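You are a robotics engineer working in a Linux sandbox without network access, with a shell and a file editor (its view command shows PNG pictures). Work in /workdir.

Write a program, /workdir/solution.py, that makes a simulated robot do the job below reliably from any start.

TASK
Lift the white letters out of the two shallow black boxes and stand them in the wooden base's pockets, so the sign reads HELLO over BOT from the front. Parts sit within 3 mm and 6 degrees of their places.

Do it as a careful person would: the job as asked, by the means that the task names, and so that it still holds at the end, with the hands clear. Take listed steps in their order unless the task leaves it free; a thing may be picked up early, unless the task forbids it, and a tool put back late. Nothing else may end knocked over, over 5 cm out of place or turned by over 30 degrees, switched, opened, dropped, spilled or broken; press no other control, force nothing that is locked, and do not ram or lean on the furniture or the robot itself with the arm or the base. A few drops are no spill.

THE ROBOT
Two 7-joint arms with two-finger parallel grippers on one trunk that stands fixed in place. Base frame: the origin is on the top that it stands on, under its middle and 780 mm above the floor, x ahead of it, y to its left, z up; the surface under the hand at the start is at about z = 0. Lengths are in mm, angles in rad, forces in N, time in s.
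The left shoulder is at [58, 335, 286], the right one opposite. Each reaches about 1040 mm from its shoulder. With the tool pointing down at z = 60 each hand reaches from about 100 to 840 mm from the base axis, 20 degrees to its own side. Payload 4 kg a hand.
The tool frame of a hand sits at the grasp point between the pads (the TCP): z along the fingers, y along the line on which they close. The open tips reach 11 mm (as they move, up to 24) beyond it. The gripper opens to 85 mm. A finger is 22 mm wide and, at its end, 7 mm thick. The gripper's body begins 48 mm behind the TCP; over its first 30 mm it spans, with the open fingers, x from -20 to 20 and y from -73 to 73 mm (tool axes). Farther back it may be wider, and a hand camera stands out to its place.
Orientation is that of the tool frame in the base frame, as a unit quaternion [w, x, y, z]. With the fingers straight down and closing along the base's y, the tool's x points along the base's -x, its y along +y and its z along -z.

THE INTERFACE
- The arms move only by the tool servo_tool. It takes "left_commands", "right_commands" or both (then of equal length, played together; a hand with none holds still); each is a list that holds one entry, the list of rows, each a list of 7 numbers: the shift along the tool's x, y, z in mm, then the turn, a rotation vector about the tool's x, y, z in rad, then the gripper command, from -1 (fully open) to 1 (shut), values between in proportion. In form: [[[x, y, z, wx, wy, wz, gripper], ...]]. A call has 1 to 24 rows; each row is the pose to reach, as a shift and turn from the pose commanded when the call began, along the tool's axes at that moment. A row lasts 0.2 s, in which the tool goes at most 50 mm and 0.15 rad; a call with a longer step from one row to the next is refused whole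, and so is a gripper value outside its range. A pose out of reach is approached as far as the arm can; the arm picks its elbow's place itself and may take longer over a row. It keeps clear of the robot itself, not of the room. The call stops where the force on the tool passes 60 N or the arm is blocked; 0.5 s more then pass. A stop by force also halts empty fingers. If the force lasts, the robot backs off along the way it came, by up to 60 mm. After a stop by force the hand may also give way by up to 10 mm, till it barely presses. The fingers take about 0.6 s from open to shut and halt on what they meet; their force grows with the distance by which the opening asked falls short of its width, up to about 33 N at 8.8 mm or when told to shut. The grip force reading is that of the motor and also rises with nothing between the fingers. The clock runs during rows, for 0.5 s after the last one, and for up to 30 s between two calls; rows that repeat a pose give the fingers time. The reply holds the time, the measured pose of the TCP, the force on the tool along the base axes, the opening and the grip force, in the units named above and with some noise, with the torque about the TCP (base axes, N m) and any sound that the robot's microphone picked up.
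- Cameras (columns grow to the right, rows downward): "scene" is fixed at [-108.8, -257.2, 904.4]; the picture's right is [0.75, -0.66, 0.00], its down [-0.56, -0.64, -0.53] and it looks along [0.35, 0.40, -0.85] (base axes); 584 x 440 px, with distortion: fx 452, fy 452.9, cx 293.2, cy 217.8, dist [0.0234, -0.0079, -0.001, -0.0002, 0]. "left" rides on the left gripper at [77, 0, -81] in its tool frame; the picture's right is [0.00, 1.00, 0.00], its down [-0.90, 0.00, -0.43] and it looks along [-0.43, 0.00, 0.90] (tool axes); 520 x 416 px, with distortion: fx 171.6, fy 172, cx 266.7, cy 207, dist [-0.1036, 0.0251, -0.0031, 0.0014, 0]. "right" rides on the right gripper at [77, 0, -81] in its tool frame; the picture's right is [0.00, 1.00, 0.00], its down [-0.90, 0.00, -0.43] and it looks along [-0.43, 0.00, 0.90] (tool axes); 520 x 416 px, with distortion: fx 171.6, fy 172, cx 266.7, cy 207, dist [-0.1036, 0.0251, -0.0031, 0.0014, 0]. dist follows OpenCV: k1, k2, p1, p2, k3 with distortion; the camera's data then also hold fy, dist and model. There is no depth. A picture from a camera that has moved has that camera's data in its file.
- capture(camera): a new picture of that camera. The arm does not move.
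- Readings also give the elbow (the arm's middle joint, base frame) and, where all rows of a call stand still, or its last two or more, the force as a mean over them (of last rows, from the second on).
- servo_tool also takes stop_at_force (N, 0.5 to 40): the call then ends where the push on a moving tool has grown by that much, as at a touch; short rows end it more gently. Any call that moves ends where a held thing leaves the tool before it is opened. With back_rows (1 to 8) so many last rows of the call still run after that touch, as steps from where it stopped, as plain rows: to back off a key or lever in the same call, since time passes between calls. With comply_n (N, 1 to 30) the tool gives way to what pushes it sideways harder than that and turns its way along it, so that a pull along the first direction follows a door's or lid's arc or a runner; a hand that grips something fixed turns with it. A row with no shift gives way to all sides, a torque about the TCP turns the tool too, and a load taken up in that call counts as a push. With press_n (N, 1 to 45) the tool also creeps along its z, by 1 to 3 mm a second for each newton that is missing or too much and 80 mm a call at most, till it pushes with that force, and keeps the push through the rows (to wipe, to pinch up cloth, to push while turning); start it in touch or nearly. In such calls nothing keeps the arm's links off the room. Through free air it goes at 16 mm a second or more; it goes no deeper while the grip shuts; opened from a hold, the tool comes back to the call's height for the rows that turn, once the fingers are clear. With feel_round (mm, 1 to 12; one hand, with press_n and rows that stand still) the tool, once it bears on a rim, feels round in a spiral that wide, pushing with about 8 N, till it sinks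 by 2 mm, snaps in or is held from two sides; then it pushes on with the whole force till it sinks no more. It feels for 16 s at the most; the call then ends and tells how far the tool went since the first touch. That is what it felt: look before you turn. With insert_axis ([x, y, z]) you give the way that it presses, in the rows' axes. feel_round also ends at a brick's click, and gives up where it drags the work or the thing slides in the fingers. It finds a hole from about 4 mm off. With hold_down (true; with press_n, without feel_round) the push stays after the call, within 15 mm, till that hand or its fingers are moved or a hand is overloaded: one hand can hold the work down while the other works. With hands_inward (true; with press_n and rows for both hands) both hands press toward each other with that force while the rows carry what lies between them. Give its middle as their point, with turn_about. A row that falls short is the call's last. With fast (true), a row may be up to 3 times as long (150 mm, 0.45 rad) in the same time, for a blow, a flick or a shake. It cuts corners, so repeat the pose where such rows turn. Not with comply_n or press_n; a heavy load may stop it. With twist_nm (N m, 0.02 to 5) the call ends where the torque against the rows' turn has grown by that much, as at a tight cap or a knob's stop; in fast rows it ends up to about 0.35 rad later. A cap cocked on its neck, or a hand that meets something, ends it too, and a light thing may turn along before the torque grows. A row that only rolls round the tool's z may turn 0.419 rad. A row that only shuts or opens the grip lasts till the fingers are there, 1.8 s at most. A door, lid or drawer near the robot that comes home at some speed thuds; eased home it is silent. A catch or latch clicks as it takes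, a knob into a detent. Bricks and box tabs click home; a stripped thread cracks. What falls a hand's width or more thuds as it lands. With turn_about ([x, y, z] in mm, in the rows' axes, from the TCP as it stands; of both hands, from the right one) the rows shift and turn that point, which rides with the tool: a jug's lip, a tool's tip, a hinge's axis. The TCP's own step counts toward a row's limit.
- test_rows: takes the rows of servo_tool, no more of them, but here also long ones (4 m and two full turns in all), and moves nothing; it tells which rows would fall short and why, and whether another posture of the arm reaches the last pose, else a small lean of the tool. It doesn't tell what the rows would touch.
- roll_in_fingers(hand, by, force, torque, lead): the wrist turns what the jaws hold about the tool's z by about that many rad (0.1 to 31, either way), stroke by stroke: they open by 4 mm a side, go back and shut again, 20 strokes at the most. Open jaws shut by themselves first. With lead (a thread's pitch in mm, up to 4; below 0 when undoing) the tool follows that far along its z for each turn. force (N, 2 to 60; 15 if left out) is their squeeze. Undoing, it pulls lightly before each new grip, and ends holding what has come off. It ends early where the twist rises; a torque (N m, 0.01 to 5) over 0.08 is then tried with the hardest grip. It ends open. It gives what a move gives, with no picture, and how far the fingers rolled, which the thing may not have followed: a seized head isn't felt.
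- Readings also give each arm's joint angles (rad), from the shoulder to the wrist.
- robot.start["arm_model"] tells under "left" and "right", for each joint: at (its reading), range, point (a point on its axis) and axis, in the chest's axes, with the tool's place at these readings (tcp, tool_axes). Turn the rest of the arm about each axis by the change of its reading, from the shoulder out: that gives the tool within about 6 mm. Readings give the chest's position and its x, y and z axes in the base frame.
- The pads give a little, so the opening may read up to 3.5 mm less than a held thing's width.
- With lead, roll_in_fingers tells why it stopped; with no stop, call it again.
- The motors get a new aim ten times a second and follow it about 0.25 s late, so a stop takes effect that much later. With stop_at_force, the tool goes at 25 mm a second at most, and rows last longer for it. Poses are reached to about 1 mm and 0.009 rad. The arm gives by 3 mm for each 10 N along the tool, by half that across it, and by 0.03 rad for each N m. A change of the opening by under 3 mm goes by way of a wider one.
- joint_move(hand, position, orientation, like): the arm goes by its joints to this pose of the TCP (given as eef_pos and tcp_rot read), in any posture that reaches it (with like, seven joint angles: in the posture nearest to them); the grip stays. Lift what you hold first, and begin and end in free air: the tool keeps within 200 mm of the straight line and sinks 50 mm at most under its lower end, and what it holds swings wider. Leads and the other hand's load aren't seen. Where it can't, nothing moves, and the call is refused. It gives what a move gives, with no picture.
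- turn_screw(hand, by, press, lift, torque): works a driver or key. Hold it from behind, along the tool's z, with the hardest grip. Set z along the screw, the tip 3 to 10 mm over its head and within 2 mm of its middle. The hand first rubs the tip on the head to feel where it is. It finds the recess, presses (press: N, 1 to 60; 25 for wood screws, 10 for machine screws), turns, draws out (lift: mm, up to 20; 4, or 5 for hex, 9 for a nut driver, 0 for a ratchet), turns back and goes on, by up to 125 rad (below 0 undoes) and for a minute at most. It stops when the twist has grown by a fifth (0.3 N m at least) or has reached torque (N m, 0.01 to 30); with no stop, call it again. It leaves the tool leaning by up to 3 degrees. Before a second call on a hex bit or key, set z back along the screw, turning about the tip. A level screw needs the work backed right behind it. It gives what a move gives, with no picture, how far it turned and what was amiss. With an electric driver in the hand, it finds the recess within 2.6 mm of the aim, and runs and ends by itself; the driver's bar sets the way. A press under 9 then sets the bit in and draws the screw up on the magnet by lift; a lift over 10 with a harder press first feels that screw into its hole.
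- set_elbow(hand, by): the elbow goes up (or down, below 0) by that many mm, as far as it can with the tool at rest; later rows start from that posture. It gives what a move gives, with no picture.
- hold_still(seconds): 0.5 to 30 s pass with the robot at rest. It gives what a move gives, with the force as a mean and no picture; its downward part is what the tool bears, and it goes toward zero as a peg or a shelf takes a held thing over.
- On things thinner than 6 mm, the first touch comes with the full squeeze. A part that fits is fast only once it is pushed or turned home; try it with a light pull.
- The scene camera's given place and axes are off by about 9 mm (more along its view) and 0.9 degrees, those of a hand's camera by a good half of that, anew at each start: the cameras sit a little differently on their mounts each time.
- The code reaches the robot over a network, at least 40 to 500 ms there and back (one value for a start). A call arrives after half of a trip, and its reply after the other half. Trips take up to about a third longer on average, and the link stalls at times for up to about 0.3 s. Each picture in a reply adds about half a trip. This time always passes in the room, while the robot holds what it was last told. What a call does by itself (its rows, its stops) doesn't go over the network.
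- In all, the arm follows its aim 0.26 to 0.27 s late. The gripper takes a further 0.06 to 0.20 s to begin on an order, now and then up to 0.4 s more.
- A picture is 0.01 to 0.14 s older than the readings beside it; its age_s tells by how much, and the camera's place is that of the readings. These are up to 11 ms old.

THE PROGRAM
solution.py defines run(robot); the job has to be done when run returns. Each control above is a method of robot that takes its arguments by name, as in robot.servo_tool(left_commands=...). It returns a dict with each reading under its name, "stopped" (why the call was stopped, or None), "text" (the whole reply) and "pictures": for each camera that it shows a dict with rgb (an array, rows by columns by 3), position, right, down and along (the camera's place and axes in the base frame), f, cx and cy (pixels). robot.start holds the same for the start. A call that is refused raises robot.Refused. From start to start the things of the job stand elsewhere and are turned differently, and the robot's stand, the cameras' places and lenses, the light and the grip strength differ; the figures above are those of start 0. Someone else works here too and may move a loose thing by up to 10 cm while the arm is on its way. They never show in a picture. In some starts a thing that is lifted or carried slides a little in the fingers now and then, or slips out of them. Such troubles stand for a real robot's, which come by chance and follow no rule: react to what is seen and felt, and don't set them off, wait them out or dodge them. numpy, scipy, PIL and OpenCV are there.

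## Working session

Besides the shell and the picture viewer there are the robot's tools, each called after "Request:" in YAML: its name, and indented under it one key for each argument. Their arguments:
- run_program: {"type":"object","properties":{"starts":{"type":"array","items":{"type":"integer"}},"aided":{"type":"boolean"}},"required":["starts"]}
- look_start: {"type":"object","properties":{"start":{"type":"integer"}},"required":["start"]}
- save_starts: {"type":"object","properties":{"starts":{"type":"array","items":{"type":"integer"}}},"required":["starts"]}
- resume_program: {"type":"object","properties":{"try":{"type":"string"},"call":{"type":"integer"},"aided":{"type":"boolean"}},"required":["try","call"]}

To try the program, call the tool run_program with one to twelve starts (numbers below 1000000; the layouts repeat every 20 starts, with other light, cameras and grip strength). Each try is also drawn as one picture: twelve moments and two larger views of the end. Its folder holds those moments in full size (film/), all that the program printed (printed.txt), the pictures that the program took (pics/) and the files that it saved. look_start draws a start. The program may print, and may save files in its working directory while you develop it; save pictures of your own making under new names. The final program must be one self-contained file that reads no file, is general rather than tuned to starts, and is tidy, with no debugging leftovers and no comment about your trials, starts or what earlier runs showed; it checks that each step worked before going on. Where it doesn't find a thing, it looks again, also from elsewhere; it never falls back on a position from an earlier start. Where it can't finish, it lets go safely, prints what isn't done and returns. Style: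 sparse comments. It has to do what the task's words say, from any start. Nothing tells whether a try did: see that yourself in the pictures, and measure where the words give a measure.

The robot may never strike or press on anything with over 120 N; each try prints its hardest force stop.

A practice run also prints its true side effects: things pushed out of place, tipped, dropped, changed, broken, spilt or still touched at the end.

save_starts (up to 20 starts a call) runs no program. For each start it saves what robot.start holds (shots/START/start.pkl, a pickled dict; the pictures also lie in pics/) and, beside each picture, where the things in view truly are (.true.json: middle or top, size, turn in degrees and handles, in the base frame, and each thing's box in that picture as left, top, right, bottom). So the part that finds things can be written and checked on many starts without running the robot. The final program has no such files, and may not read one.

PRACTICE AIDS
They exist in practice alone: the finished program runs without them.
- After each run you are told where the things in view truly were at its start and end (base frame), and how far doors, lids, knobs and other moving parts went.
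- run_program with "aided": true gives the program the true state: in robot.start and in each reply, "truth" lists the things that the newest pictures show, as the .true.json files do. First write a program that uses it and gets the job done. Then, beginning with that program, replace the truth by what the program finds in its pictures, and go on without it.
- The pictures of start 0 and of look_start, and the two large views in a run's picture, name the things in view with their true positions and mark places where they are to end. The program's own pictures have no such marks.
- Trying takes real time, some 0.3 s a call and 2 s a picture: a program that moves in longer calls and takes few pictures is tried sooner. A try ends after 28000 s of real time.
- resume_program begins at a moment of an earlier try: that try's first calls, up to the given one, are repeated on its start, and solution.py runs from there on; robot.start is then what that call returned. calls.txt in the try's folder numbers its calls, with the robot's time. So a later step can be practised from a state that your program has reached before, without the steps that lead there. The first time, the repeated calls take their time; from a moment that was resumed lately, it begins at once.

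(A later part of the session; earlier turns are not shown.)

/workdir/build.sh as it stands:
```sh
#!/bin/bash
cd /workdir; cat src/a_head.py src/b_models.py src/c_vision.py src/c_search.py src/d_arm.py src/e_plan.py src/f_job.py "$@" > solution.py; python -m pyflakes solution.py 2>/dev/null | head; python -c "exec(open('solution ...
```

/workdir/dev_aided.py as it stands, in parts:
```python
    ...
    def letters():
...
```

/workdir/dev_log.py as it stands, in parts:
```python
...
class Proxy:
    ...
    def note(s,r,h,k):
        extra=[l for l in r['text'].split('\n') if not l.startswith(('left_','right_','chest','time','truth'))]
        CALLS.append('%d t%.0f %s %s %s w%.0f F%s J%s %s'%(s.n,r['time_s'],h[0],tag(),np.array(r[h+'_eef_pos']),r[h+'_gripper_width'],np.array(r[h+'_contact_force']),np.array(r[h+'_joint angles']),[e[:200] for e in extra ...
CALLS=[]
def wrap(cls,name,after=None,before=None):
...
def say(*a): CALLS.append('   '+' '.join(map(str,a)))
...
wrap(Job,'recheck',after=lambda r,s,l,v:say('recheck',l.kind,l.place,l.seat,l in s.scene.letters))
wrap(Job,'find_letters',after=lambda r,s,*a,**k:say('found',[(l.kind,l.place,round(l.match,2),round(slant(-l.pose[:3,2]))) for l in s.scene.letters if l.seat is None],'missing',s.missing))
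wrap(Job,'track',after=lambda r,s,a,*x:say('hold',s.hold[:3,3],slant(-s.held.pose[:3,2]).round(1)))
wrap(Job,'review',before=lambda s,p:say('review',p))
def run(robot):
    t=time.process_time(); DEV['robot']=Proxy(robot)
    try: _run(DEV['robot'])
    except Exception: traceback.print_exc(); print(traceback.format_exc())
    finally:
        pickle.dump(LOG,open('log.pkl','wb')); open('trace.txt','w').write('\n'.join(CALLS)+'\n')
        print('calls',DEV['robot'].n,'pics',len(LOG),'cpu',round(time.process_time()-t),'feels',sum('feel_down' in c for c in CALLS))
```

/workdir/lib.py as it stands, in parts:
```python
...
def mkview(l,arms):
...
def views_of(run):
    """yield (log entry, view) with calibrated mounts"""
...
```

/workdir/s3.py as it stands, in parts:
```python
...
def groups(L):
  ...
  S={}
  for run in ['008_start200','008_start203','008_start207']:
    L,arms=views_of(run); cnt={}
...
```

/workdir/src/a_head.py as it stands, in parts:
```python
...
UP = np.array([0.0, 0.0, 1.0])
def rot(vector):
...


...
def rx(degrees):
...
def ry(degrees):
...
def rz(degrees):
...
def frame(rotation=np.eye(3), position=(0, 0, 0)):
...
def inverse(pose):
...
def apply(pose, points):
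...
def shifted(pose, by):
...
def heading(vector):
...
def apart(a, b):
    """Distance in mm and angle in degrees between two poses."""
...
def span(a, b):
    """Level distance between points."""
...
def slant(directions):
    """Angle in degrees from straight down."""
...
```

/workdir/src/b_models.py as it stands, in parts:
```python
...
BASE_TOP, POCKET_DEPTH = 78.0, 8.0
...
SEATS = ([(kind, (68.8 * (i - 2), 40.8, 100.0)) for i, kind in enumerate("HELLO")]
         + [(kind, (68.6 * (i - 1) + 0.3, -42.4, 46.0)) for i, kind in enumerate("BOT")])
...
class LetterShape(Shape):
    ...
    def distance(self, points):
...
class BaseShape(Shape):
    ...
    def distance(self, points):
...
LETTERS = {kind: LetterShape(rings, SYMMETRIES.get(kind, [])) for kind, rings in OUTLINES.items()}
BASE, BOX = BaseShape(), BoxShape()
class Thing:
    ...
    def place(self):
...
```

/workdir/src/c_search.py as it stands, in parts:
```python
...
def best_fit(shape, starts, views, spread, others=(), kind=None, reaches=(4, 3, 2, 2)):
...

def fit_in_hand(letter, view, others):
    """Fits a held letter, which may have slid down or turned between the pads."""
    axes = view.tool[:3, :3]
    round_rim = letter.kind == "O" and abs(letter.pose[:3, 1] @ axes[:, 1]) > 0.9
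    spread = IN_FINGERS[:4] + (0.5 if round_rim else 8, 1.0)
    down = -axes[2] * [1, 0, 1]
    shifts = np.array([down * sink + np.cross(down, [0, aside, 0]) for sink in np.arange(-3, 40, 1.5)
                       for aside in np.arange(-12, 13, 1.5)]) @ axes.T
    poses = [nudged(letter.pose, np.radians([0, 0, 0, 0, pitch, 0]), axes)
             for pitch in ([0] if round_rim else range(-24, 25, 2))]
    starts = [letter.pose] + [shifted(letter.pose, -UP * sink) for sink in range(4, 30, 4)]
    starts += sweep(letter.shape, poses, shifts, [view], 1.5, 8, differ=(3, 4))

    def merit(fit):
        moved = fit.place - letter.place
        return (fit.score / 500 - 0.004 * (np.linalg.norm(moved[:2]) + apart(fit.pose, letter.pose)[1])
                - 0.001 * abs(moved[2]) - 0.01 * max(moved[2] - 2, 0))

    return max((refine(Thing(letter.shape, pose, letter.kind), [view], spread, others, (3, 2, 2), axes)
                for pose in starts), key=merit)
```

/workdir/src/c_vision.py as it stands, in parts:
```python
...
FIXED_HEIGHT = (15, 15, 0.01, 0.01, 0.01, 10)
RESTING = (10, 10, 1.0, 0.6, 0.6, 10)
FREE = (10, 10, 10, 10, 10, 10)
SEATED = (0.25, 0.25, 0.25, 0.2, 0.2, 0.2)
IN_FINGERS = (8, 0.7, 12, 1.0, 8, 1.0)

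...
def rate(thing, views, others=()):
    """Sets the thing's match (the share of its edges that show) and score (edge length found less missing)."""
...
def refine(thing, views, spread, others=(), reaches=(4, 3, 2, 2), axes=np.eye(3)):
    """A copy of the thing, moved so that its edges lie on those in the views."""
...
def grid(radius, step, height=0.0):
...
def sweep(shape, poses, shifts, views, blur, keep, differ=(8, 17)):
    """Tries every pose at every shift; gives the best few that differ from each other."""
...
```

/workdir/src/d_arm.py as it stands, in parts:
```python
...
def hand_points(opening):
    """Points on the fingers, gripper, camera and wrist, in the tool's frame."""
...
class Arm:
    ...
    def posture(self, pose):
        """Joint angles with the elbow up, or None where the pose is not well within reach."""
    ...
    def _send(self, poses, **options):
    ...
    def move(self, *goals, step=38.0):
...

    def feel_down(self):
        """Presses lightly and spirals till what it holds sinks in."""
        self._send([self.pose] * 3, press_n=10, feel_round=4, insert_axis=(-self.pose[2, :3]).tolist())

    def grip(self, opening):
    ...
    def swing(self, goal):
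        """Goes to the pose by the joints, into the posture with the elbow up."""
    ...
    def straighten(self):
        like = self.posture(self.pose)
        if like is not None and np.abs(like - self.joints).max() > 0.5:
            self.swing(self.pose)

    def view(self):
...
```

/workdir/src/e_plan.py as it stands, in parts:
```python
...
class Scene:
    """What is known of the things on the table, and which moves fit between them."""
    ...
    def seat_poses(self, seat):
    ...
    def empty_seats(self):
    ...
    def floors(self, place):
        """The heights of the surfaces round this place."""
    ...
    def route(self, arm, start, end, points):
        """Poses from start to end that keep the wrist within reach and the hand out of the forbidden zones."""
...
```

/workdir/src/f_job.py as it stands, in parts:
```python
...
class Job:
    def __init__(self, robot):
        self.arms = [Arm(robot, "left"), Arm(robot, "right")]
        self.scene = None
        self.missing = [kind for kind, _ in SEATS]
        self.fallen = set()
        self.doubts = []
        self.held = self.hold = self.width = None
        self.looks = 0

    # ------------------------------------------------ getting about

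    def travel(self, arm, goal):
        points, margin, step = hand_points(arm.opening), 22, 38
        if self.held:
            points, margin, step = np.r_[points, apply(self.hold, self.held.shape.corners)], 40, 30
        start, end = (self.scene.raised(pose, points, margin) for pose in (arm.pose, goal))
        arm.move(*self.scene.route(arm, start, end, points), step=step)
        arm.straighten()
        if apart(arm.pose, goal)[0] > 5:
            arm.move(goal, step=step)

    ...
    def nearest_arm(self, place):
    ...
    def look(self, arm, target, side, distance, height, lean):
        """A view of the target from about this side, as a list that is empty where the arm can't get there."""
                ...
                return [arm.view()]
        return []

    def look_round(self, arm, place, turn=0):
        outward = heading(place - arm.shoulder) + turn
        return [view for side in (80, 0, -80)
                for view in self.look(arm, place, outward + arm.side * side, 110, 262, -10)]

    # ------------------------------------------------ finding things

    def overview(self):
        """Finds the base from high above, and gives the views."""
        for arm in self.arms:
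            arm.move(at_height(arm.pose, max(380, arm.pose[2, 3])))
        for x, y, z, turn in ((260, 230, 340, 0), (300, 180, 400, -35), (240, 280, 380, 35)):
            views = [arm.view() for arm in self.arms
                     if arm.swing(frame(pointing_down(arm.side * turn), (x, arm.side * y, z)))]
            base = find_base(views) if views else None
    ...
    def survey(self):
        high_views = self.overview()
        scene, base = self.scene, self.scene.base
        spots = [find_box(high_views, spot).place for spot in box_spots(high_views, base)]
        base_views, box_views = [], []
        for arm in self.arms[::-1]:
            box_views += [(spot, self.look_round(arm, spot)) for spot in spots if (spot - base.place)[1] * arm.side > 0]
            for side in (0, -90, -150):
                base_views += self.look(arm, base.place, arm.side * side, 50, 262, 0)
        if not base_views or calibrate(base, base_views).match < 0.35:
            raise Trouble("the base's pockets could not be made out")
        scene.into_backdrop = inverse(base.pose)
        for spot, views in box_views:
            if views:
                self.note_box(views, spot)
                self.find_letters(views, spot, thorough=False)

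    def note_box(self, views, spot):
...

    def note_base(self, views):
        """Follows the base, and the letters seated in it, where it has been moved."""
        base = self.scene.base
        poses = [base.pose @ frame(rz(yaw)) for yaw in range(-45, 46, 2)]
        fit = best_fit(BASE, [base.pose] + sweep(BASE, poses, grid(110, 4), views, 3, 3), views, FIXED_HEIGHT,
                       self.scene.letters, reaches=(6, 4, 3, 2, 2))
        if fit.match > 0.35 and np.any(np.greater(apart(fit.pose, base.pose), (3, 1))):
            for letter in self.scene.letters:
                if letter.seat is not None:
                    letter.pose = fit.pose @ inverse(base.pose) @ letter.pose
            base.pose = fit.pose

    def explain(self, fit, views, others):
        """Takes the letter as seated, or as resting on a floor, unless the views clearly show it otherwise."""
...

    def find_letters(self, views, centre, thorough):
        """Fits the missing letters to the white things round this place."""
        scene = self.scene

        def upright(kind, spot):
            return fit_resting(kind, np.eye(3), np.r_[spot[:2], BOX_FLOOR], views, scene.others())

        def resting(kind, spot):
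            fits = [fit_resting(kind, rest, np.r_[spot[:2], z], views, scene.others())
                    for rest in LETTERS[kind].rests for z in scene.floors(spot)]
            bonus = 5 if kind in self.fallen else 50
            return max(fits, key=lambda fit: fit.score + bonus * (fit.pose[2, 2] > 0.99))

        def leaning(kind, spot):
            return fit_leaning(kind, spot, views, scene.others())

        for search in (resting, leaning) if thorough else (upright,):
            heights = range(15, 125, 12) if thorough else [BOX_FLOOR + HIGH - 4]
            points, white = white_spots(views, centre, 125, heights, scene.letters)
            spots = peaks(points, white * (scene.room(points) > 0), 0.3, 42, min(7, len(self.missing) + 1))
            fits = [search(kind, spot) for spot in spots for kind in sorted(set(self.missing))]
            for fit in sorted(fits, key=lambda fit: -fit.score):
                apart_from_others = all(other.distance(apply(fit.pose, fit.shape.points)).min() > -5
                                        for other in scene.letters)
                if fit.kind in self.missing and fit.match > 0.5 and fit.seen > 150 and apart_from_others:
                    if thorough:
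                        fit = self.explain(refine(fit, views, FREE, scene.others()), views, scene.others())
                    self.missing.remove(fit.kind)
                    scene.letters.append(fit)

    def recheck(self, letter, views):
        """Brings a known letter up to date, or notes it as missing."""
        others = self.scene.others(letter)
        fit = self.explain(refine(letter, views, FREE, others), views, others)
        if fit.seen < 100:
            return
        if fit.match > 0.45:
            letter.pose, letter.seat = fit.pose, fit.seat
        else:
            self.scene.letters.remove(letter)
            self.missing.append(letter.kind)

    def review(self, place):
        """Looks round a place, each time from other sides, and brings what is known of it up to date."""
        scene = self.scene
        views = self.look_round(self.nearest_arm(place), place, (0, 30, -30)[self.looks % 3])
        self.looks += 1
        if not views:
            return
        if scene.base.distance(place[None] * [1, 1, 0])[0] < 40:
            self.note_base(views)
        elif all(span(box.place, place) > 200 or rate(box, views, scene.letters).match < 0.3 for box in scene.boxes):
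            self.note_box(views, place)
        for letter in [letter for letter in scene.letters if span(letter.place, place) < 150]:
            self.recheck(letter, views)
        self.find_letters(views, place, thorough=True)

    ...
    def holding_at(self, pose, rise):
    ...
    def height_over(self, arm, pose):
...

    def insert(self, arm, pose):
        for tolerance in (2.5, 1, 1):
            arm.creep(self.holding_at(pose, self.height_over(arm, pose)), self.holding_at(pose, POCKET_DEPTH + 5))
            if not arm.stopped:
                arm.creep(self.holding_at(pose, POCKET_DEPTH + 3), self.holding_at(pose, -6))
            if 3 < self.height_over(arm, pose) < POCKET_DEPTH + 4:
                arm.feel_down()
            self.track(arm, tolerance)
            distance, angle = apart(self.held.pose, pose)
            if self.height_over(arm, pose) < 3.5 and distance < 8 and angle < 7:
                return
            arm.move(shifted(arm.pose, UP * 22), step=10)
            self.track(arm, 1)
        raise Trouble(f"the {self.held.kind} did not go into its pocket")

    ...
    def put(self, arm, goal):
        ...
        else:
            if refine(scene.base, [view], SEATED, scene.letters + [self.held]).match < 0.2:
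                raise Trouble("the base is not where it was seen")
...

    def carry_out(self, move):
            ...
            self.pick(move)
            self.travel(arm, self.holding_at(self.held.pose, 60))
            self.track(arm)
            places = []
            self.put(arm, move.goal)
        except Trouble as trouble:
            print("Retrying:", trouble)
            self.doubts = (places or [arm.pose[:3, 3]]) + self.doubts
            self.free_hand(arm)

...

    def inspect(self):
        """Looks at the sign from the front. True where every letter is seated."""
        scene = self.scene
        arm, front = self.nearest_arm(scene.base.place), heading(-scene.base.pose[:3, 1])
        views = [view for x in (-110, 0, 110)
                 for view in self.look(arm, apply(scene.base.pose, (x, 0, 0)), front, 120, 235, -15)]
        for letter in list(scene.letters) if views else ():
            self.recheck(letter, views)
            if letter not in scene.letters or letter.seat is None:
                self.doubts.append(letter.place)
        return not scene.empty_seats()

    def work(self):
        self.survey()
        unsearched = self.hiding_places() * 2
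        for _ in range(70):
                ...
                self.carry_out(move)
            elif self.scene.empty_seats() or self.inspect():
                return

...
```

```bash
cd /workdir && python - <<'EOF'
import re
def sub(path,old,new,count=1):
    s=open(path).read(); assert s.count(old)>=1,(path,old); open(path,'w').write(s.replace(old,new,count))
A='src/d_arm.py'; J='src/f_job.py'; V='src/c_vision.py'; S='src/c_search.py'
sub(A,'''    def feel_down(self):
        """Presses lightly and spirals till what it holds sinks in."""
        self._send([self.pose] * 3, press_n=10, feel_round=4, insert_axis=(-self.pose[2, :3]).tolist())
''','''    def press_down(self, **options):
        self._send([self.pose] * 5, press_n=10, insert_axis=(-self.pose[2, :3]).tolist(), **options)
''')
sub(A,'''        like = self.posture(self.pose)
        if like is not None and np.abs(like - self.joints).max() > 0.5:
            self.swing(self.pose)
''','''        """Brings the elbow back up, after rising by as much as the tool dips on the way."""
        like = self.posture(self.pose)
        change = 0 if like is None else np.abs(like - self.joints).max()
        raised = shifted(self.pose, UP * min(55, 20 * change ** 2))
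        if change > 0.8:
            self.move(raised)
        if change > 0.5:
            self.swing(raised)
''')
sub(V,'''SEATED = (0.25, 0.25, 0.25, 0.2, 0.2, 0.2)
''','''NEARBY = (3, 3, 2, 3, 3, 3)
''')
sub(S,'''def fit_in_hand(''','''def fit_at_seat(kind, seat_pose, views, others):
    """Fits a letter that is in its pocket or caught on the pocket's rim, and tells whether it is in."""
    axes = seat_pose[:3, :3]
    caught = ([frame(ry(angle), (angle / 2, 0, 3)) for angle in (-8, 8)]
              + [frame(rx(angle), (0, -angle / 2.5, 3)) for angle in (-12, 12)])
    fits = [refine(Thing(LETTERS[kind], seat_pose @ start, kind), views, NEARBY, others, axes=axes)
            for start in [np.eye(4), *caught]]
    fit = max(fits, key=lambda thing: thing.score + 12 * (thing is fits[0]))
    error = inverse(seat_pose) @ fit.pose
    return fit, fit.match > 0.45 and np.hypot(*error[:2, 3]) < 5 and abs(error[2, 3]) < 2.6 and slant(-error[:3, 2]) < 4.5


def fit_in_hand(''')
s=open(J).read()
a=s.index('    def note_base'); b=s.index('    def find_letters')
s=s[:a]+'''    def note_base(self, arm):
        """Follows the base, and the letters seated in it, where it has been moved. Gives the views."""
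        base, views = self.scene.base, self.look_at_base(arm)
        if views:
            poses = [base.pose @ frame(rz(yaw)) for yaw in range(-44, 45, 2)]
            fit = best_fit(BASE, [base.pose] + sweep(BASE, poses, grid(110, 4), views, 3, 3), views, FIXED_HEIGHT,
                           self.scene.letters, reaches=(6, 4, 3, 2, 2))
            if fit.match > 0.3 and np.any(np.greater(apart(fit.pose, base.pose), (1.2, 0.4))):
                for letter in self.scene.letters:
                    if letter.seat is not None:
                        letter.pose = fit.pose @ inverse(base.pose) @ letter.pose
                base.pose = fit.pose
        return views

    def explain(self, fit, views, others):
        """Takes the letter as seated, or as resting on a floor, where it is close to that."""
        scene, shape = self.scene, fit.shape
        taken = [other.seat for other in others]
        for seat, (kind, _) in enumerate(SEATS):
            for pose in scene.seat_poses(seat) if kind == fit.kind and seat not in taken else ():
                if np.all(np.less(apart(pose, fit.pose), (10, 20))):
                    near, seated = fit_at_seat(kind, pose, views, others)
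                    if seated and near.match > fit.match - 0.08:
                        near.pose, near.seat = pose, seat
                        return near
                    return max(near, fit, key=lambda thing: thing.score)
        rest = max((rest @ turn for rest in shape.rests for turn in shape.symmetries),
                   key=lambda rotation: rotation[2] @ fit.pose[2, :3])
        level = rot(np.cross(fit.pose[:3, :3] @ rest[2], UP)) @ fit.pose[:3, :3]
        for z in scene.floors(fit.place):
            pose = shape.resting(level, np.r_[fit.place[:2], z])
            if np.all(np.less(apart(pose, fit.pose), (3.5, 4.5))):
                return refine(Thing(shape, pose, fit.kind), views, RESTING, others)
        return fit

'''+s[b:]
open(J,'w').write(s)
sub(J,'''                apart_from_others = all(other.distance(apply(fit.pose, fit.shape.points)).min() > -5
                                        for other in scene.letters)
''','''                apart_from_others = all(other.distance(apply(fit.pose, fit.shape.points)).min() > -5
                                        and apart(other.pose, fit.pose)[0] > 26 for other in scene.letters)
''')
sub(J,'''        fit = self.explain(refine(letter, views, FREE, others), views, others)
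''','''        fit = self.explain(refine(letter, views, FREE if len(views) > 1 else NEARBY, others), views, others)
''')
sub(J,'''        views = self.look_round(self.nearest_arm(place), place, (0, 30, -30)[self.looks % 3])
        self.looks += 1
        if not views:
            return
        if scene.base.distance(place[None] * [1, 1, 0])[0] < 40:
            self.note_base(views)
        elif all(span(box.place, place) > 200 or rate(box, views, scene.letters).match < 0.3 for box in scene.boxes):
            self.note_box(views, place)
''','''        arm, at_base = self.nearest_arm(place), scene.base.distance(place * [1, 1, 0]) < 40
        if at_base:
            self.note_base(arm)
        views = self.look_round(arm, place, (0, 30, -30)[self.looks % 3])
        self.looks += 1
        if not views:
            return
        if not at_base and all(span(box.place, place) > 200 or rate(box, views, scene.letters).match < 0.3
                               for box in scene.boxes):
            self.note_box(views, place)
''')
sub(J,'''base. Gives the views.''','''base.''') if False else None
sub(J,'''where it has been moved. Gives the views."""''','''where it has been moved."""''')
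sub(J,'''                base.pose = fit.pose
        return views
''','''                base.pose = fit.pose
''')
sub(J,'''    # ------------------------------------------------ finding things
''','''    def look_at_base(self, arm):
        return [view for side in (0, -90, -150)
                for view in self.look(arm, self.scene.base.place, arm.side * side, 50, 262, 0)]

    # ------------------------------------------------ finding things
''')
sub(J,'''            for side in (0, -90, -150):
                base_views += self.look(arm, base.place, arm.side * side, 50, 262, 0)
''','''            base_views += self.look_at_base(arm)
''')
sub(J,'''    def travel(self, arm, goal):
        points, margin, step = hand_points(arm.opening), 22, 38
        if self.held:
            points, margin, step = np.r_[points, apply(self.hold, self.held.shape.corners)], 40, 30
        start, end = (self.scene.raised(pose, points, margin) for pose in (arm.pose, goal))
        arm.move(*self.scene.route(arm, start, end, points), step=step)
''','''    def bulk(self, arm):
        """Points on the hand and on what it holds, in the tool's frame."""
        hand = hand_points(arm.opening)
        return np.r_[hand, apply(self.hold, self.held.shape.corners)] if self.held else hand

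    def aloft(self, arm, pose):
        return self.scene.raised(pose, self.bulk(arm), 40 if self.held else 22)

    def travel(self, arm, goal):
        step = 30 if self.held else 38
        arm.move(*self.scene.route(arm, self.aloft(arm, arm.pose), self.aloft(arm, goal), self.bulk(arm)), step=step)
''')
sub(J,'''            self.travel(arm, self.holding_at(self.held.pose, 60))
''','''            arm.move(self.aloft(arm, arm.pose), step=25)
''')
sub(J,'''    def insert(self, arm, pose):
        for tolerance in (2.5, 1, 1):
''','''    def insert(self, arm, pose):
        def on_rim():
            return 3 < self.height_over(arm, pose) < POCKET_DEPTH + 4

        for tolerance in (2.5, 1, 1):
''')
sub(J,'''            if 3 < self.height_over(arm, pose) < POCKET_DEPTH + 4:
                arm.feel_down()
''','''            if on_rim():
                arm.press_down()
            if on_rim():
                arm.press_down(feel_round=4)
                self.base_nudged = True
''')
sub(J,'''            if refine(scene.base, [view], SEATED, scene.letters + [self.held]).match < 0.2:''','''            if refine(scene.base, [view], NEARBY, scene.letters + [self.held], (3, 2)).match < 0.17:''')
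sub(J,'''        self.looks = 0
''','''        self.base_nudged = False
        self.looks = self.inspections = 0
''')
sub(J,'''            self.put(arm, move.goal)
''','''            self.put(arm, move.goal)
            if self.base_nudged:
                self.note_base(arm)
''')
sub(J,'''        base, views = self.scene.base, self.look_at_base(arm)
        if views:''','''        base, views = self.scene.base, self.look_at_base(arm)
        self.base_nudged = False
        if views:''')
s=open(J).read()
a=s.index('    def inspect'); b=s.index('    def work')
s=s[:a]+'''    def inspect(self):
        """Looks at the sign from the front and from behind. True where every letter is seated."""
        scene = self.scene
        arm, front = self.nearest_arm(scene.base.place), heading(-scene.base.pose[:3, 1])
        spots = [apply(scene.base.pose, (x, 0, 0)) for x in (-110, 0, 110)]
        views = [view for spot in spots for view in self.look(arm, spot, front, 120, 235, -15)]
        views += [view for spot in spots[::-1] for view in self.look(arm, spot, front + 180, 118, 245, 0)]
        for letter in list(scene.letters) if views else ():
            self.recheck(letter, views)
            if letter not in scene.letters:
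                self.doubts.append(letter.place)
        self.inspections += 1
        return not scene.empty_seats()

'''+s[b:]
open(J,'w').write(s)
sub(J,'''            elif self.scene.empty_seats() or self.inspect():''','''            elif self.scene.empty_seats() or self.inspections == 3 or self.inspect():''')
D='dev_log.py'
sub(D,"sum('feel_down' in c for c in CALLS)","sum('first touch' in c for c in CALLS),'presses',sum('press_down' in c for c in CALLS)")
sub(D,"wrap(Job,'review',","wrap(Job,'note_base',after=lambda r,s,a:say('base',s.scene.base.place,round(heading(s.scene.base.pose[:3,0]),2)),before=lambda s,a:say('base was',s.scene.base.place,round(heading(s.scene.base.pose[:3,0]),2)))\nwrap(Job,'review',")
sub(D,"if not l.startswith(('left_','right_','chest','time','truth'))]","if not l.startswith(('left_','right_','chest','time','truth','left joints allow','right joints allow'))]")
sub(D,"l.place,round(l.match,2),round(slant(-l.pose[:3,2])))","l.place.round().tolist(),round(float(l.match),2),round(slant(-l.pose[:3,2])))")
EOF
grep -n SEATED src/*; ./build.sh dev_log.py
```

```text
1441 solution.py
```

```bash
cd /workdir && cat > s6.py <<'EOF'
from s3 import *
M={}
class J(Job):
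    def __init__(s): s.missing=[]; s.fallen=set()
for run in ['008_start200','008_start203','008_start207']:
    L,arms=views_of(run)
    for l in L:
        if l['tag'].startswith('track<put') and l['held']:
            v=mkview(l,arms); K=[Thing(LETTERS[k],p,k) for k,p,s in l['letters']]+[Thing(LETTERS[l['held']],l['pose']@l['hold'],l['held'])]
            if span(l['pose'][:3,3],l['base'][:3,3])>190: continue
            for name,D in dict(ok=np.eye(4),x10=frame(position=(10,0,0)),y10=frame(position=(0,10,0)),x30=frame(position=(30,0,0)),y30=frame(position=(0,-30,0)),d=frame(position=(40,40,0))).items():
                b=Thing(BASE,l['base']@D); f=refine(b,[v],NEARBY,K,(3,2)); M.setdefault(name,[]).append(f.match)
    cnt={}
    for key,ls in groups(L):
        cnt[key]=cnt.get(key,0)+1
        if key!='placed': continue
        l=ls[-1]; V=[mkview(x,arms) for x in ls]; j=J(); j.scene=sc=Scene(Thing(BASE,l['base']),[])
        for k,p,s in l['letters']:
            t=Thing(LETTERS[k],p,k); t.seat=s; sc.letters.append(t)
        t=min(sc.letters,key=lambda t:span(t.place,l['pose'][:3,3])); s0=t.seat; j.recheck(t,V)
        print(run[-3:],t.kind,s0,'->',t.seat,t in sc.letters,end=' | ')
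    print()
for k,v in M.items(): print(k,len(v),np.percentile(v,[0,10,50,90,100]))
EOF
python s6.py
```

```text
200 O 6 -> 6 True | 200 B 5 -> 5 True | 200 L 2 -> 2 True | 200 O 4 -> 4 True | 200 E 1 -> 1 True | 200 L 3 -> 3 True | 
203 O 6 -> 6 True | 203 B 5 -> 5 True | 203 E 1 -> 1 True | 203 O 6 -> 6 True | 203 B 5 -> 5 True | 203 L 2 -> 2 True | 203 O 4 -> 4 True | 203 L 3 -> 3 True | 
207 O 6 -> 6 True | 207 O 4 -> 4 True | 207 B 5 -> 5 True | 207 E 1 -> 1 True | 207 L 2 -> 2 True | 207 L 3 -> 3 True | 207 H None -> None True | 207 H 0 -> 0 True | 207 T 7 -> 7 True | 207 O 4 -> 4 True | 207 B 5 -> 5 True | 207 T 7 -> 7 True | 207 B 5 -> None True | 207 O 6 -> 6 True | 207 T 7 -> 7 True | 
ok 28 [0.38 0.46 0.56 0.61 0.63]
x10 28 [0.17 0.24 0.41 0.48 0.51]
y10 28 [0.02 0.04 0.12 0.23 0.38]
x30 28 [0.19 0.24 0.36 0.46 0.53]
y30 28 [0.   0.01 0.05 0.11 0.19]
d 28 [0.   0.   0.01 0.04 0.06]
```

```bash
cd /workdir && sed -i 's/(3, 2)).match < 0.17/(3, 2)).match < 0.25/' src/f_job.py && ./build.sh dev_log.py
```

```text
1441 solution.py
```

Request:
run_program:
  starts: [301,302,304,305,306,308,309,311]
  aided: true

```text
start 301: the program ran to its end; ended at 609 s after 257 calls; force stops 0; side effects: none; picture: runs/009_start301/film.png
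truly, at the start (base frame, mm): letter h middle [355.0, -346.0, 66.0], turned -105.0 degrees; letter e middle [201.0, 396.0, 66.0], turned 89.0 degrees; letter l middle [303.0, -239.0, 66.0], turned -109.0 degrees; letter l middle [282.0, 309.0, 66.0], turned 0.0 degrees; letter o middle [200.0, 310.0, 66.0], turned -88.0 degrees; letter b middle [282.0, -308.0, 66.0], turned 174.0 degrees; letter o middle [381.0, -263.0, 66.0], turned -19.0 degrees; letter t middle [270.0, 411.0, 66.0], turned -121.0 degrees; letter m middle [561.0, -38.0, 30.0], turned -98.0 degrees; sign leaflet middle [550.0, 235.0, 133.0], turned -90.0 degrees; letter w middle [659.0, -384.0, 72.0], turned -101.0 degrees; stepped sign base middle [315.0, 30.0, 39.0], turned -90.0 degrees; letter a middle [640.0, -314.0, 72.0], turned -11.0 degrees; letter r middle [641.0, -254.0, 72.0], turned -101.0 degrees; small letter s middle [703.0, -330.0, 64.0], turned -14.0 degrees; letter box middle [666.0, -333.0, 47.0], turned -102.0 degrees
truly, at the end (base frame, mm): letter h middle [356.0, 168.0, 100.0], turned -89.0 degrees; letter e middle [356.0, 98.0, 100.0], turned -89.0 degrees; letter l middle [356.0, -39.0, 100.0], turned -91.0 degrees; letter l middle [355.0, 29.0, 100.0], turned -90.0 degrees; letter o middle [272.0, 29.0, 46.0], turned -90.0 degrees; letter b middle [272.0, 98.0, 46.0], turned -90.0 degrees; letter o middle [356.0, -109.0, 100.0], turned 90.0 degrees; letter t middle [273.0, -40.0, 46.0], turned 90.0 degrees; shallow letter box middle [242.0, 353.0, 33.0], turned -91.0 degrees
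Retrying: the T is not where it was seen
Retrying: the L does not stand as it should
The sign reads HELLO over BOT.
calls 257 pics 83 cpu 133 feels 1 presses 2

start 302: the program ran to its end; ended at 540 s after 224 calls; force stops 0; side effects: none; picture: runs/009_start302/film.png
truly, at the start (base frame, mm): letter h middle [336.0, -222.0, 66.0], turned -78.0 degrees; letter e middle [283.0, 485.0, 66.0], turned 87.0 degrees; letter l middle [249.0, -156.0, 66.0], turned -62.0 degrees; letter l middle [360.0, 395.0, 66.0], turned -2.0 degrees; letter o middle [278.0, 399.0, 66.0], turned -90.0 degrees; letter b middle [256.0, -237.0, 66.0], turned -79.0 degrees; letter o middle [321.0, -138.0, 66.0], turned 8.0 degrees; letter t middle [379.0, 457.0, 66.0], turned 25.0 degrees; stepped sign base middle [315.0, 130.0, 39.0], turned -90.0 degrees; letter m middle [561.0, 62.0, 30.0], turned -98.0 degrees; sign leaflet middle [550.0, 335.0, 133.0], turned -90.0 degrees; shallow letter box middle [288.0, -188.0, 33.0], turned -80.0 degrees; letter r middle [641.0, -154.0, 72.0], turned -101.0 degrees; letter a middle [640.0, -214.0, 72.0], turned -11.0 degrees; letter w middle [659.0, -284.0, 72.0], turned -101.0 degrees; shallow letter box middle [321.0, 440.0, 33.0], turned -93.0 degrees
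truly, at the end (base frame, mm): letter h middle [356.0, 267.0, 100.0], turned -90.0 degrees; letter e middle [356.0, 199.0, 100.0], turned -90.0 degrees; letter l middle [357.0, 61.0, 100.0], turned -90.0 degrees; letter l middle [356.0, 131.0, 100.0], turned -90.0 degrees; letter o middle [273.0, 129.0, 46.0], turned 90.0 degrees; letter b middle [273.0, 198.0, 46.0], turned -90.0 degrees; letter o middle [356.0, -8.0, 100.0], turned 90.0 degrees; letter t middle [273.0, 62.0, 46.0], turned -90.0 degrees; shallow letter box middle [321.0, 440.0, 33.0], turned -93.0 degrees
The sign reads HELLO over BOT.
calls 224 pics 68 cpu 127 feels 0 presses 0

start 304: the program ran to its end; ended at 482 s after 217 calls; force stops 0; side effects: none; picture: runs/009_start304/film.png
truly, at the start (base frame, mm): letter h middle [321.0, -427.0, 66.0], turned -87.0 degrees; letter e middle [229.0, 260.0, 66.0], turned 84.0 degrees; letter l middle [238.0, -342.0, 66.0], turned -91.0 degrees; letter l middle [315.0, 198.0, 66.0], turned -116.0 degrees; letter o middle [248.0, 190.0, 66.0], turned -83.0 degrees; letter b middle [235.0, -412.0, 66.0], turned 102.0 degrees; letter o middle [303.0, -334.0, 66.0], turned 20.0 degrees; letter t middle [324.0, 281.0, 66.0], turned -89.0 degrees; shallow letter box middle [279.0, -384.0, 33.0], turned -89.0 degrees; letter w middle [659.0, -484.0, 72.0], turned -101.0 degrees; letter a middle [640.0, -414.0, 72.0], turned -11.0 degrees; letter r middle [641.0, -354.0, 72.0], turned -101.0 degrees; sign leaflet middle [550.0, 135.0, 133.0], turned -90.0 degrees; letter box middle [666.0, -433.0, 47.0], turned -102.0 degrees; stepped sign base middle [315.0, -70.0, 39.0], turned -90.0 degrees; small letter s middle [703.0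, -430.0, 64.0], turned -14.0 degrees
truly, at the end (base frame, mm): letter h middle [356.0, 67.0, 100.0], turned 90.0 degrees; letter e middle [356.0, -2.0, 100.0], turned -90.0 degrees; letter l middle [355.0, -70.0, 100.0], turned -90.0 degrees; letter l middle [355.0, -139.0, 100.0], turned -90.0 degrees; letter o middle [273.0, -71.0, 46.0], turned -90.0 degrees; letter b middle [273.0, -2.0, 46.0], turned -90.0 degrees; letter o middle [355.0, -208.0, 100.0], turned 90.0 degrees; letter t middle [272.0, -139.0, 46.0], turned -90.0 degrees; shallow letter box middle [279.0, -384.0, 33.0], turned -89.0 degrees
The sign reads HELLO over BOT.
calls 217 pics 68 cpu 122 feels 0 presses 1

start 305: the program ran to its end; ended at 511 s after 221 calls; force stops 0; side effects: none; picture: runs/009_start305/film.png
truly, at the start (base frame, mm): letter h middle [347.0, -403.0, 66.0], turned -81.0 degrees; letter e middle [265.0, 362.0, 66.0], turned 68.0 degrees; letter l middle [308.0, -300.0, 66.0], turned -112.0 degrees; letter l middle [308.0, 251.0, 66.0], turned -21.0 degrees; letter o middle [222.0, 273.0, 66.0], turned -43.0 degrees; letter b middle [279.0, -381.0, 66.0], turned -109.0 degrees; letter o middle [376.0, -310.0, 66.0], turned -155.0 degrees; letter t middle [341.0, 331.0, 66.0], turned -115.0 degrees; shallow letter box middle [332.0, -354.0, 33.0], turned -110.0 degrees; letter m middle [561.0, -88.0, 30.0], turned -98.0 degrees; stepped sign base middle [315.0, -20.0, 39.0], turned -90.0 degrees; letter w middle [659.0, -434.0, 72.0], turned -101.0 degrees; letter a middle [640.0, -364.0, 72.0], turned -11.0 degrees; letter r middle [641.0, -304.0, 72.0], turned -101.0 degrees; sign leaflet middle [550.0, 185.0, 133.0], turned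 -90.0 degrees; letter box middle [666.0, -383.0, 47.0], turned -102.0 degrees
truly, at the end (base frame, mm): letter h middle [357.0, 118.0, 100.0], turned 90.0 degrees; letter e middle [355.0, 48.0, 100.0], turned -90.0 degrees; letter l middle [356.0, -90.0, 100.0], turned -90.0 degrees; letter l middle [355.0, -20.0, 100.0], turned -90.0 degrees; letter o middle [272.0, -20.0, 46.0], turned -90.0 degrees; letter b middle [272.0, 48.0, 46.0], turned -90.0 degrees; letter o middle [355.0, -157.0, 100.0], turned -90.0 degrees; letter t middle [273.0, -90.0, 46.0], turned 90.0 degrees
The sign reads HELLO over BOT.
calls 221 pics 68 cpu 121 feels 0 presses 1

start 306: the program ran to its end; ended at 723 s after 271 calls; force stops 0; side effects: none; picture: runs/009_start306/film.png
truly, at the start (base frame, mm): letter h middle [302.0, -326.0, 66.0], turned -116.0 degrees; letter e middle [255.0, 470.0, 66.0], turned 82.0 degrees; letter l middle [269.0, -212.0, 66.0], turned -120.0 degrees; letter l middle [325.0, 374.0, 66.0], turned -7.0 degrees; letter o middle [243.0, 385.0, 66.0], turned -95.0 degrees; letter b middle [246.0, -289.0, 66.0], turned 160.0 degrees; letter o middle [341.0, -250.0, 66.0], turned -30.0 degrees; letter t middle [336.0, 459.0, 66.0], turned -101.0 degrees; stepped sign base middle [315.0, 80.0, 39.0], turned -90.0 degrees; letter w middle [659.0, -334.0, 72.0], turned -101.0 degrees; letter m middle [561.0, 12.0, 30.0], turned -98.0 degrees; letter a middle [640.0, -264.0, 72.0], turned -11.0 degrees; sign leaflet middle [550.0, 285.0, 133.0], turned -90.0 degrees; letter r middle [641.0, -204.0, 72.0], turned -101.0 degrees; small letter s middle [703.0, -280.0, 64.0], turned -14.0 degrees; letter box middle [666.0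, -283.0, 47.0], turned -102.0 degrees
truly, at the end (base frame, mm): letter h middle [356.0, 219.0, 100.0], turned 90.0 degrees; letter e middle [356.0, 150.0, 100.0], turned -90.0 degrees; letter l middle [355.0, 12.0, 100.0], turned -90.0 degrees; letter l middle [356.0, 79.0, 100.0], turned -91.0 degrees; letter o middle [272.0, 81.0, 46.0], turned 90.0 degrees; letter b middle [273.0, 150.0, 46.0], turned -90.0 degrees; letter o middle [355.0, -56.0, 100.0], turned 90.0 degrees; letter t middle [271.0, 12.0, 46.0], turned 90.0 degrees; shallow letter box middle [290.0, 422.0, 33.0], turned -98.0 degrees
Retrying: the B is not where it was seen
Retrying: the B is not where it was seen
The sign reads HELLO over BOT.
calls 271 pics 81 cpu 310 feels 1 presses 3

start 308: the program ran to its end; ended at 610 s after 241 calls; force stops 0; side effects: none; picture: runs/009_start308/film.png
truly, at the start (base frame, mm): letter h middle [344.0, -386.0, 66.0], turned -155.0 degrees; letter e middle [275.0, 349.0, 66.0], turned -53.0 degrees; letter l middle [262.0, -294.0, 66.0], turned 82.0 degrees; letter l middle [374.0, 278.0, 66.0], turned 3.0 degrees; letter o middle [292.0, 275.0, 66.0], turned -85.0 degrees; letter b middle [275.0, -395.0, 66.0], turned -91.0 degrees; letter o middle [360.0, -312.0, 66.0], turned -4.0 degrees; letter t middle [371.0, 364.0, 66.0], turned -91.0 degrees; sign leaflet middle [550.0, 185.0, 133.0], turned -90.0 degrees; stepped sign base middle [315.0, -20.0, 39.0], turned -90.0 degrees; letter m middle [561.0, -88.0, 30.0], turned -98.0 degrees; shallow letter box middle [317.0, -354.0, 33.0], turned -92.0 degrees; letter w middle [659.0, -434.0, 72.0], turned -101.0 degrees; letter a middle [640.0, -364.0, 72.0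], turned -11.0 degrees; letter r middle [641.0, -304.0, 72.0], turned -101.0 degrees
truly, at the end (base frame, mm): letter h middle [352.0, 118.0, 100.0], turned -90.0 degrees; letter e middle [353.0, 49.0, 100.0], turned -90.0 degrees; letter l middle [353.0, -20.0, 100.0], turned -89.0 degrees; letter l middle [354.0, -90.0, 100.0], turned -90.0 degrees; letter o middle [269.0, -20.0, 46.0], turned -90.0 degrees; letter b middle [269.0, 48.0, 46.0], turned -90.0 degrees; letter o middle [354.0, -158.0, 100.0], turned 90.0 degrees; letter t middle [269.0, -89.0, 46.0], turned 90.0 degrees
Retrying: the O does not stand as it should
Retrying: the L beside the T is not where it was seen
The sign reads HELLO over BOT.
calls 241 pics 78 cpu 153 feels 1 presses 2

start 309: the program ran to its end; ended at 556 s after 212 calls; force stops 0; side effects: none; picture: runs/009_start309/film.png
truly, at the start (base frame, mm): letter h middle [362.0, -289.0, 66.0], turned -99.0 degrees; letter e middle [210.0, 425.0, 66.0], turned 98.0 degrees; letter l middle [298.0, -190.0, 66.0], turned -103.0 degrees; letter l middle [304.0, 352.0, 66.0], turned 9.0 degrees; letter o middle [222.0, 340.0, 66.0], turned -79.0 degrees; letter b middle [282.0, -274.0, 66.0], turned -100.0 degrees; letter o middle [378.0, -205.0, 66.0], turned -13.0 degrees; letter t middle [283.0, 422.0, 66.0], turned 25.0 degrees; sign leaflet middle [550.0, 285.0, 133.0], turned -90.0 degrees; stepped sign base middle [315.0, 80.0, 39.0], turned -90.0 degrees; letter m middle [561.0, 12.0, 30.0], turned -98.0 degrees; shallow letter box middle [330.0, -240.0, 33.0], turned -101.0 degrees; letter r middle [641.0, -204.0, 72.0], turned -101.0 degrees; letter a middle [640.0, -264.0, 72.0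], turned -11.0 degrees; letter w middle [659.0, -334.0, 72.0], turned -101.0 degrees; capital letter s middle [692.0, -218.0, 72.0], turned -105.0 degrees
truly, at the end (base frame, mm): letter h middle [356.0, 218.0, 100.0], turned -90.0 degrees; letter e middle [357.0, 148.0, 100.0], turned -90.0 degrees; letter l middle [356.0, 11.0, 100.0], turned -90.0 degrees; letter l middle [355.0, 79.0, 100.0], turned -90.0 degrees; letter o middle [273.0, 80.0, 46.0], turned -90.0 degrees; letter b middle [272.0, 148.0, 46.0], turned -90.0 degrees; letter o middle [355.0, -57.0, 100.0], turned 90.0 degrees; letter t middle [272.0, 11.0, 46.0], turned -90.0 degrees; shallow letter box middle [257.0, 389.0, 33.0], turned -82.0 degrees
The sign reads HELLO over BOT.
calls 212 pics 68 cpu 115 feels 0 presses 0

start 311: the program ran to its end; ended at 622 s after 265 calls; force stops 0; side effects: none; picture: runs/009_start311/film.png
truly, at the start (base frame, mm): letter h middle [345.0, -262.0, 66.0], turned 29.0 degrees; letter e middle [231.0, 424.0, 66.0], turned 106.0 degrees; letter l middle [254.0, -224.0, 66.0], turned -67.0 degrees; letter l middle [333.0, 363.0, 66.0], turned 17.0 degrees; letter o middle [254.0, 341.0, 66.0], turned -71.0 degrees; letter b middle [290.0, -302.0, 66.0], turned -64.0 degrees; letter o middle [313.0, -191.0, 66.0], turned -100.0 degrees; letter t middle [309.0, 446.0, 66.0], turned -77.0 degrees; stepped sign base middle [315.0, 80.0, 39.0], turned -90.0 degrees; letter m middle [561.0, 12.0, 30.0], turned -98.0 degrees; sign leaflet middle [550.0, 285.0, 133.0], turned -90.0 degrees; letter a middle [640.0, -264.0, 72.0], turned -11.0 degrees; letter w middle [659.0, -334.0, 72.0], turned -101.0 degrees; shallow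 letter box middle [309.0, -246.0, 33.0], turned -65.0 degrees; letter r middle [641.0, -204.0, 72.0], turned -101.0 degrees; capital letter s middle [692.0, -218.0, 72.0], turned -105.0 degrees
truly, at the end (base frame, mm): letter h middle [357.0, 217.0, 100.0], turned 90.0 degrees; letter e middle [357.0, 150.0, 100.0], turned -90.0 degrees; letter l middle [357.0, 80.0, 100.0], turned -90.0 degrees; letter l middle [356.0, 11.0, 100.0], turned -90.0 degrees; letter o middle [273.0, 82.0, 46.0], turned -90.0 degrees; letter b middle [271.0, 146.0, 46.0], turned -90.0 degrees; letter o middle [357.0, -58.0, 100.0], turned -90.0 degrees; letter t middle [273.0, 11.0, 46.0], turned 90.0 degrees; shallow letter box middle [282.0, 394.0, 33.0], turned -74.0 degrees
The sign reads HELLO over BOT.
calls 265 pics 83 cpu 137 feels 1 presses 4
```

```bash
cd /workdir && ls runs | tail -10 && for s in 301 306 308 311; do echo "== $s"; grep -n -E "^   (base|review|found|recheck [A-Z] .*None)|press_down" runs/009_start$s/trace.txt | cut -c1-330; done
```

```text
008_start203
008_start207
009_start301
009_start302
009_start304
009_start305
009_start306
009_start308
009_start309
009_start311
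== 301
28:   found [('O', [380.0, -264.0, 66.0], 0.8, 0), ('H', [355.0, -346.0, 66.0], 0.68, 1), ('B', [282.0, -309.0, 67.0], 0.66, 1), ('L', [302.0, -240.0, 66.0], 0.68, 1)] missing ['E', 'L', 'O', 'T']
29:   found [('O', [380.0, -264.0, 66.0], 0.8, 0), ('H', [355.0, -346.0, 66.0], 0.68, 1), ('B', [282.0, -309.0, 67.0], 0.66, 1), ('L', [302.0, -240.0, 66.0], 0.68, 1), ('T', [269.0, 410.0, 66.0], 0.8, 0), ('O', [200.0, 309.0, 67.0], 0.76, 1), ('L', [282.0, 309.0, 66.0], 0.69, 1), ('E', [200.0, 395.0, 66.0], 0.61, 1)] missing []
37:   review [269.4 409.6  66. ]
41:   recheck T [269.4 409.6  66. ] None False
42:   recheck O [200.6 309.3  66.7] None True
43:   recheck L [282.3 309.   65.7] None True
44:   recheck E [200.4 395.2  65.7] None True
45:   found [('O', [380.0, -264.0, 66.0], 0.8, 0), ('H', [355.0, -346.0, 66.0], 0.68, 1), ('B', [282.0, -309.0, 67.0], 0.66, 1), ('L', [302.0, -240.0, 66.0], 0.68, 1), ('O', [201.0, 309.0, 67.0], 0.76, 1), ('L', [282.0, 309.0, 66.0], 0.69, 0), ('E', [200.0, 395.0, 66.0], 0.61, 1), ('T', [261.0, 380.0, 66.0], 0.76, 1)] missing []
135:   recheck L [355.4 -39.5 102.9] None True
137:   review [355.  -30.7 170.9]
138:   base was [314.5  29.2  -0. ] -89.86
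142:   base [314.5  29.2  -0. ] -89.86
150:   found [('O', [201.0, 309.0, 67.0], 0.76, 1), ('L', [282.0, 309.0, 66.0], 0.69, 0), ('E', [200.0, 395.0, 66.0], 0.61, 1)] missing []
182:197 t479 l servo_tool<press_down<insert<put [355.6  38.2 116.4] w34 F[-1.3  5.4  8.9] J[ 0.5  0.6 -0.4  1.8  0.4  0.9  0.4] 
183:198 t481 l servo_tool<press_down<insert<put [355.4  38.4 110.1] w34 F[ 0.3 -0.3  1. ] J[ 0.5  0.6 -0.4  1.8  0.4  0.9  0.4] ['the left tool went since the first touch: [-0.4, 0.1, -6.0]', 'stopped in row 5 (left hand): it sank and bears again, or is held from two sides; the commanded pose is now the measured one']
188:   base was [314.5  29.2  -0. ] -89.86
194:   base [314.5  29.2  -0. ] -89.86
== 306
31:   found [('H', [301.0, -325.0, 66.0], 0.83, 0), ('O', [341.0, -249.0, 67.0], 0.88, 0), ('B', [246.0, -288.0, 66.0], 0.81, 1), ('L', [269.0, -211.0, 67.0], 0.82, 0)] missing ['E', 'L', 'O', 'T']
32:   found [('H', [301.0, -325.0, 66.0], 0.83, 0), ('O', [341.0, -249.0, 67.0], 0.88, 0), ('B', [246.0, -288.0, 66.0], 0.81, 1), ('L', [269.0, -211.0, 67.0], 0.82, 0), ('T', [336.0, 460.0, 66.0], 0.83, 0), ('O', [243.0, 387.0, 66.0], 0.9, 0), ('E', [255.0, 472.0, 66.0], 0.75, 0), ('L', [324.0, 375.0, 66.0], 0.77, 0)] missing []
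80:   review [ 246.3 -287.7   66.3]
84:   recheck H [ 301.  -325.1   66.2] None True
85:   recheck B [ 246.3 -287.7   66.3] None False
86:   recheck L [ 268.8 -211.4   66.7] None True
87:   found [('H', [301.0, -325.0, 66.0], 0.83, 0), ('L', [269.0, -211.0, 67.0], 0.82, 0), ('O', [243.0, 387.0, 66.0], 0.9, 0), ('E', [255.0, 472.0, 66.0], 0.75, 0), ('L', [324.0, 375.0, 66.0], 0.77, 0), ('B', [294.0, -325.0, 27.0], 0.44, 95)] missing []
100:113 t334 r servo_tool<press_down<insert<put [355.3  20.3 107. ] w34 F[ 1.2 -2.5 10.5] J[ 0.9  0.6 -0.   1.8  0.   0.8  0.7] 
140:155 t427 l servo_tool<press_down<insert<put [356.1  86.7 107.9] w34 F[-0.1  3.6  9.9] J[ 0.7  0.5  0.   2.  -0.   0.7  0.9] 
141:156 t434 l servo_tool<press_down<insert<put [357.   89.5 108. ] w34 F[-0.2 -0.3  0.5] J[ 0.7  0.5  0.   2.  -0.   0.7  0.9] ['the left tool went since the first touch: [1.0, 2.6, 0.3]', 'stopped in row 5 (left hand): it sank and bears again, or is held from two sides; the commanded pose is now the measured one']
151:   base was [314.6  80.8  -0. ] -90.36
155:   base [314.6  80.8  -0. ] -90.36
208:   review [ 294.2 -325.4   26.9]
213:   recheck B [ 294.2 -325.4   26.9] None False
214:   found [('B', [265.0, -264.0, 66.0], 0.75, 0)] missing []
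== 308
27:   found [('H', [343.0, -385.0, 66.0], 0.7, 0), ('O', [359.0, -312.0, 66.0], 0.77, 0), ('B', [274.0, -394.0, 66.0], 0.69, 0), ('L', [262.0, -292.0, 66.0], 0.74, 1)] missing ['E', 'L', 'O', 'T']
28:   found [('H', [343.0, -385.0, 66.0], 0.7, 0), ('O', [359.0, -312.0, 66.0], 0.77, 0), ('B', [274.0, -394.0, 66.0], 0.69, 0), ('L', [262.0, -292.0, 66.0], 0.74, 1), ('T', [370.0, 364.0, 66.0], 0.9, 1), ('E', [274.0, 350.0, 65.0], 0.7, 1), ('O', [291.0, 276.0, 66.0], 0.76, 0), ('L', [373.0, 278.0, 66.0], 0.7, 0)] missing []
41:54 t169 l servo_tool<press_down<insert<put [272.1 -20.8  65.2] w34 F[-0.2  2.   9.7] J[ 1.   0.6  0.   2.  -0.   0.6  0.6] 
42:55 t186 l servo_tool<press_down<insert<put [268.7 -20.4  65.4] w34 F[ 2.3 -3.1  7.5] J[ 1.   0.6  0.   2.  -0.   0.6  0.5] ['the left tool went since the first touch: [-3.4, 0.6, 0.1]']
48:   review [267.  -17.5 113.3]
49:   base was [314.1 -19.6  -0. ] -90.46
53:   base [311.8 -19.9  -0. ] -90.08
58:   found [('H', [343.0, -385.0, 66.0], 0.7, 0), ('O', [359.0, -312.0, 66.0], 0.77, 0), ('B', [274.0, -394.0, 66.0], 0.69, 0), ('L', [262.0, -292.0, 66.0], 0.74, 1), ('T', [370.0, 364.0, 66.0], 0.9, 1), ('E', [274.0, 350.0, 65.0], 0.7, 1), ('L', [373.0, 278.0, 66.0], 0.7, 0)] missing []
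66:   review [370.4 364.4  65.5]
70:   recheck T [370.1 364.5  65.7] None True
71:   recheck E [273.6 350.2  65.9] None True
72:   recheck L [373.3 278.3  65.8] None False
73:   found [('H', [343.0, -385.0, 66.0], 0.7, 0), ('O', [359.0, -312.0, 66.0], 0.77, 0), ('B', [274.0, -394.0, 66.0], 0.69, 0), ('L', [262.0, -292.0, 66.0], 0.74, 1), ('T', [370.0, 365.0, 66.0], 0.9, 1), ('E', [274.0, 350.0, 66.0], 0.7, 1), ('L', [339.0, 324.0, 66.0], 0.73, 0)] missing []
== 311
31:   found [('H', [346.0, -263.0, 66.0], 0.69, 0), ('O', [314.0, -191.0, 66.0], 0.79, 0), ('B', [290.0, -302.0, 66.0], 0.66, 1), ('L', [254.0, -224.0, 66.0], 0.63, 1)] missing ['E', 'L', 'O', 'T']
32:   found [('H', [346.0, -263.0, 66.0], 0.69, 0), ('O', [314.0, -191.0, 66.0], 0.79, 0), ('B', [290.0, -302.0, 66.0], 0.66, 1), ('L', [254.0, -224.0, 66.0], 0.63, 1), ('T', [310.0, 446.0, 66.0], 0.86, 1), ('E', [232.0, 424.0, 66.0], 0.68, 0), ('O', [255.0, 342.0, 67.0], 0.75, 0), ('L', [334.0, 363.0, 66.0], 0.71, 1)] missing [
125:142 t368 r servo_tool<press_down<insert<put [274.9 151.7  89.5] w34 F[-1.  -1.3  9.5] J[ 1.1  0.7 -0.1  1.5  0.1  0.9  0.3] 
126:143 t374 r servo_tool<press_down<insert<put [271.3 149.3  81.5] w34 F[ 0.7 -0.9  0.8] J[ 1.1  0.7 -0.1  1.5  0.1  0.9  0.3] ['the right tool went since the first touch: [-3.6, -2.3, -8.0]', 'stopped in row 5 (right hand): it sank and bears again, or is held from two sides; the commanded pose is now the measured one']
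131:   base was [315.7  80.    0. ] -90.13
135:   base [315.7  80.    0. ] -90.13
184:205 t503 l servo_tool<press_down<insert<put [356.7 145.7 115.6] w34 F[-4.6  0.7 10.7] J[ 0.5  0.6 -0.4  1.9  0.5  1.1  0.4] 
202:   recheck O [273.5  80.9  46.8] None True
221:241 t575 l servo_tool<press_down<insert<put [272.6  66.7  63.5] w34 F[-3.5  1.  10.2] J[ 0.8  0.6 -0.3  2.   0.4  0.7  0.3] 
```

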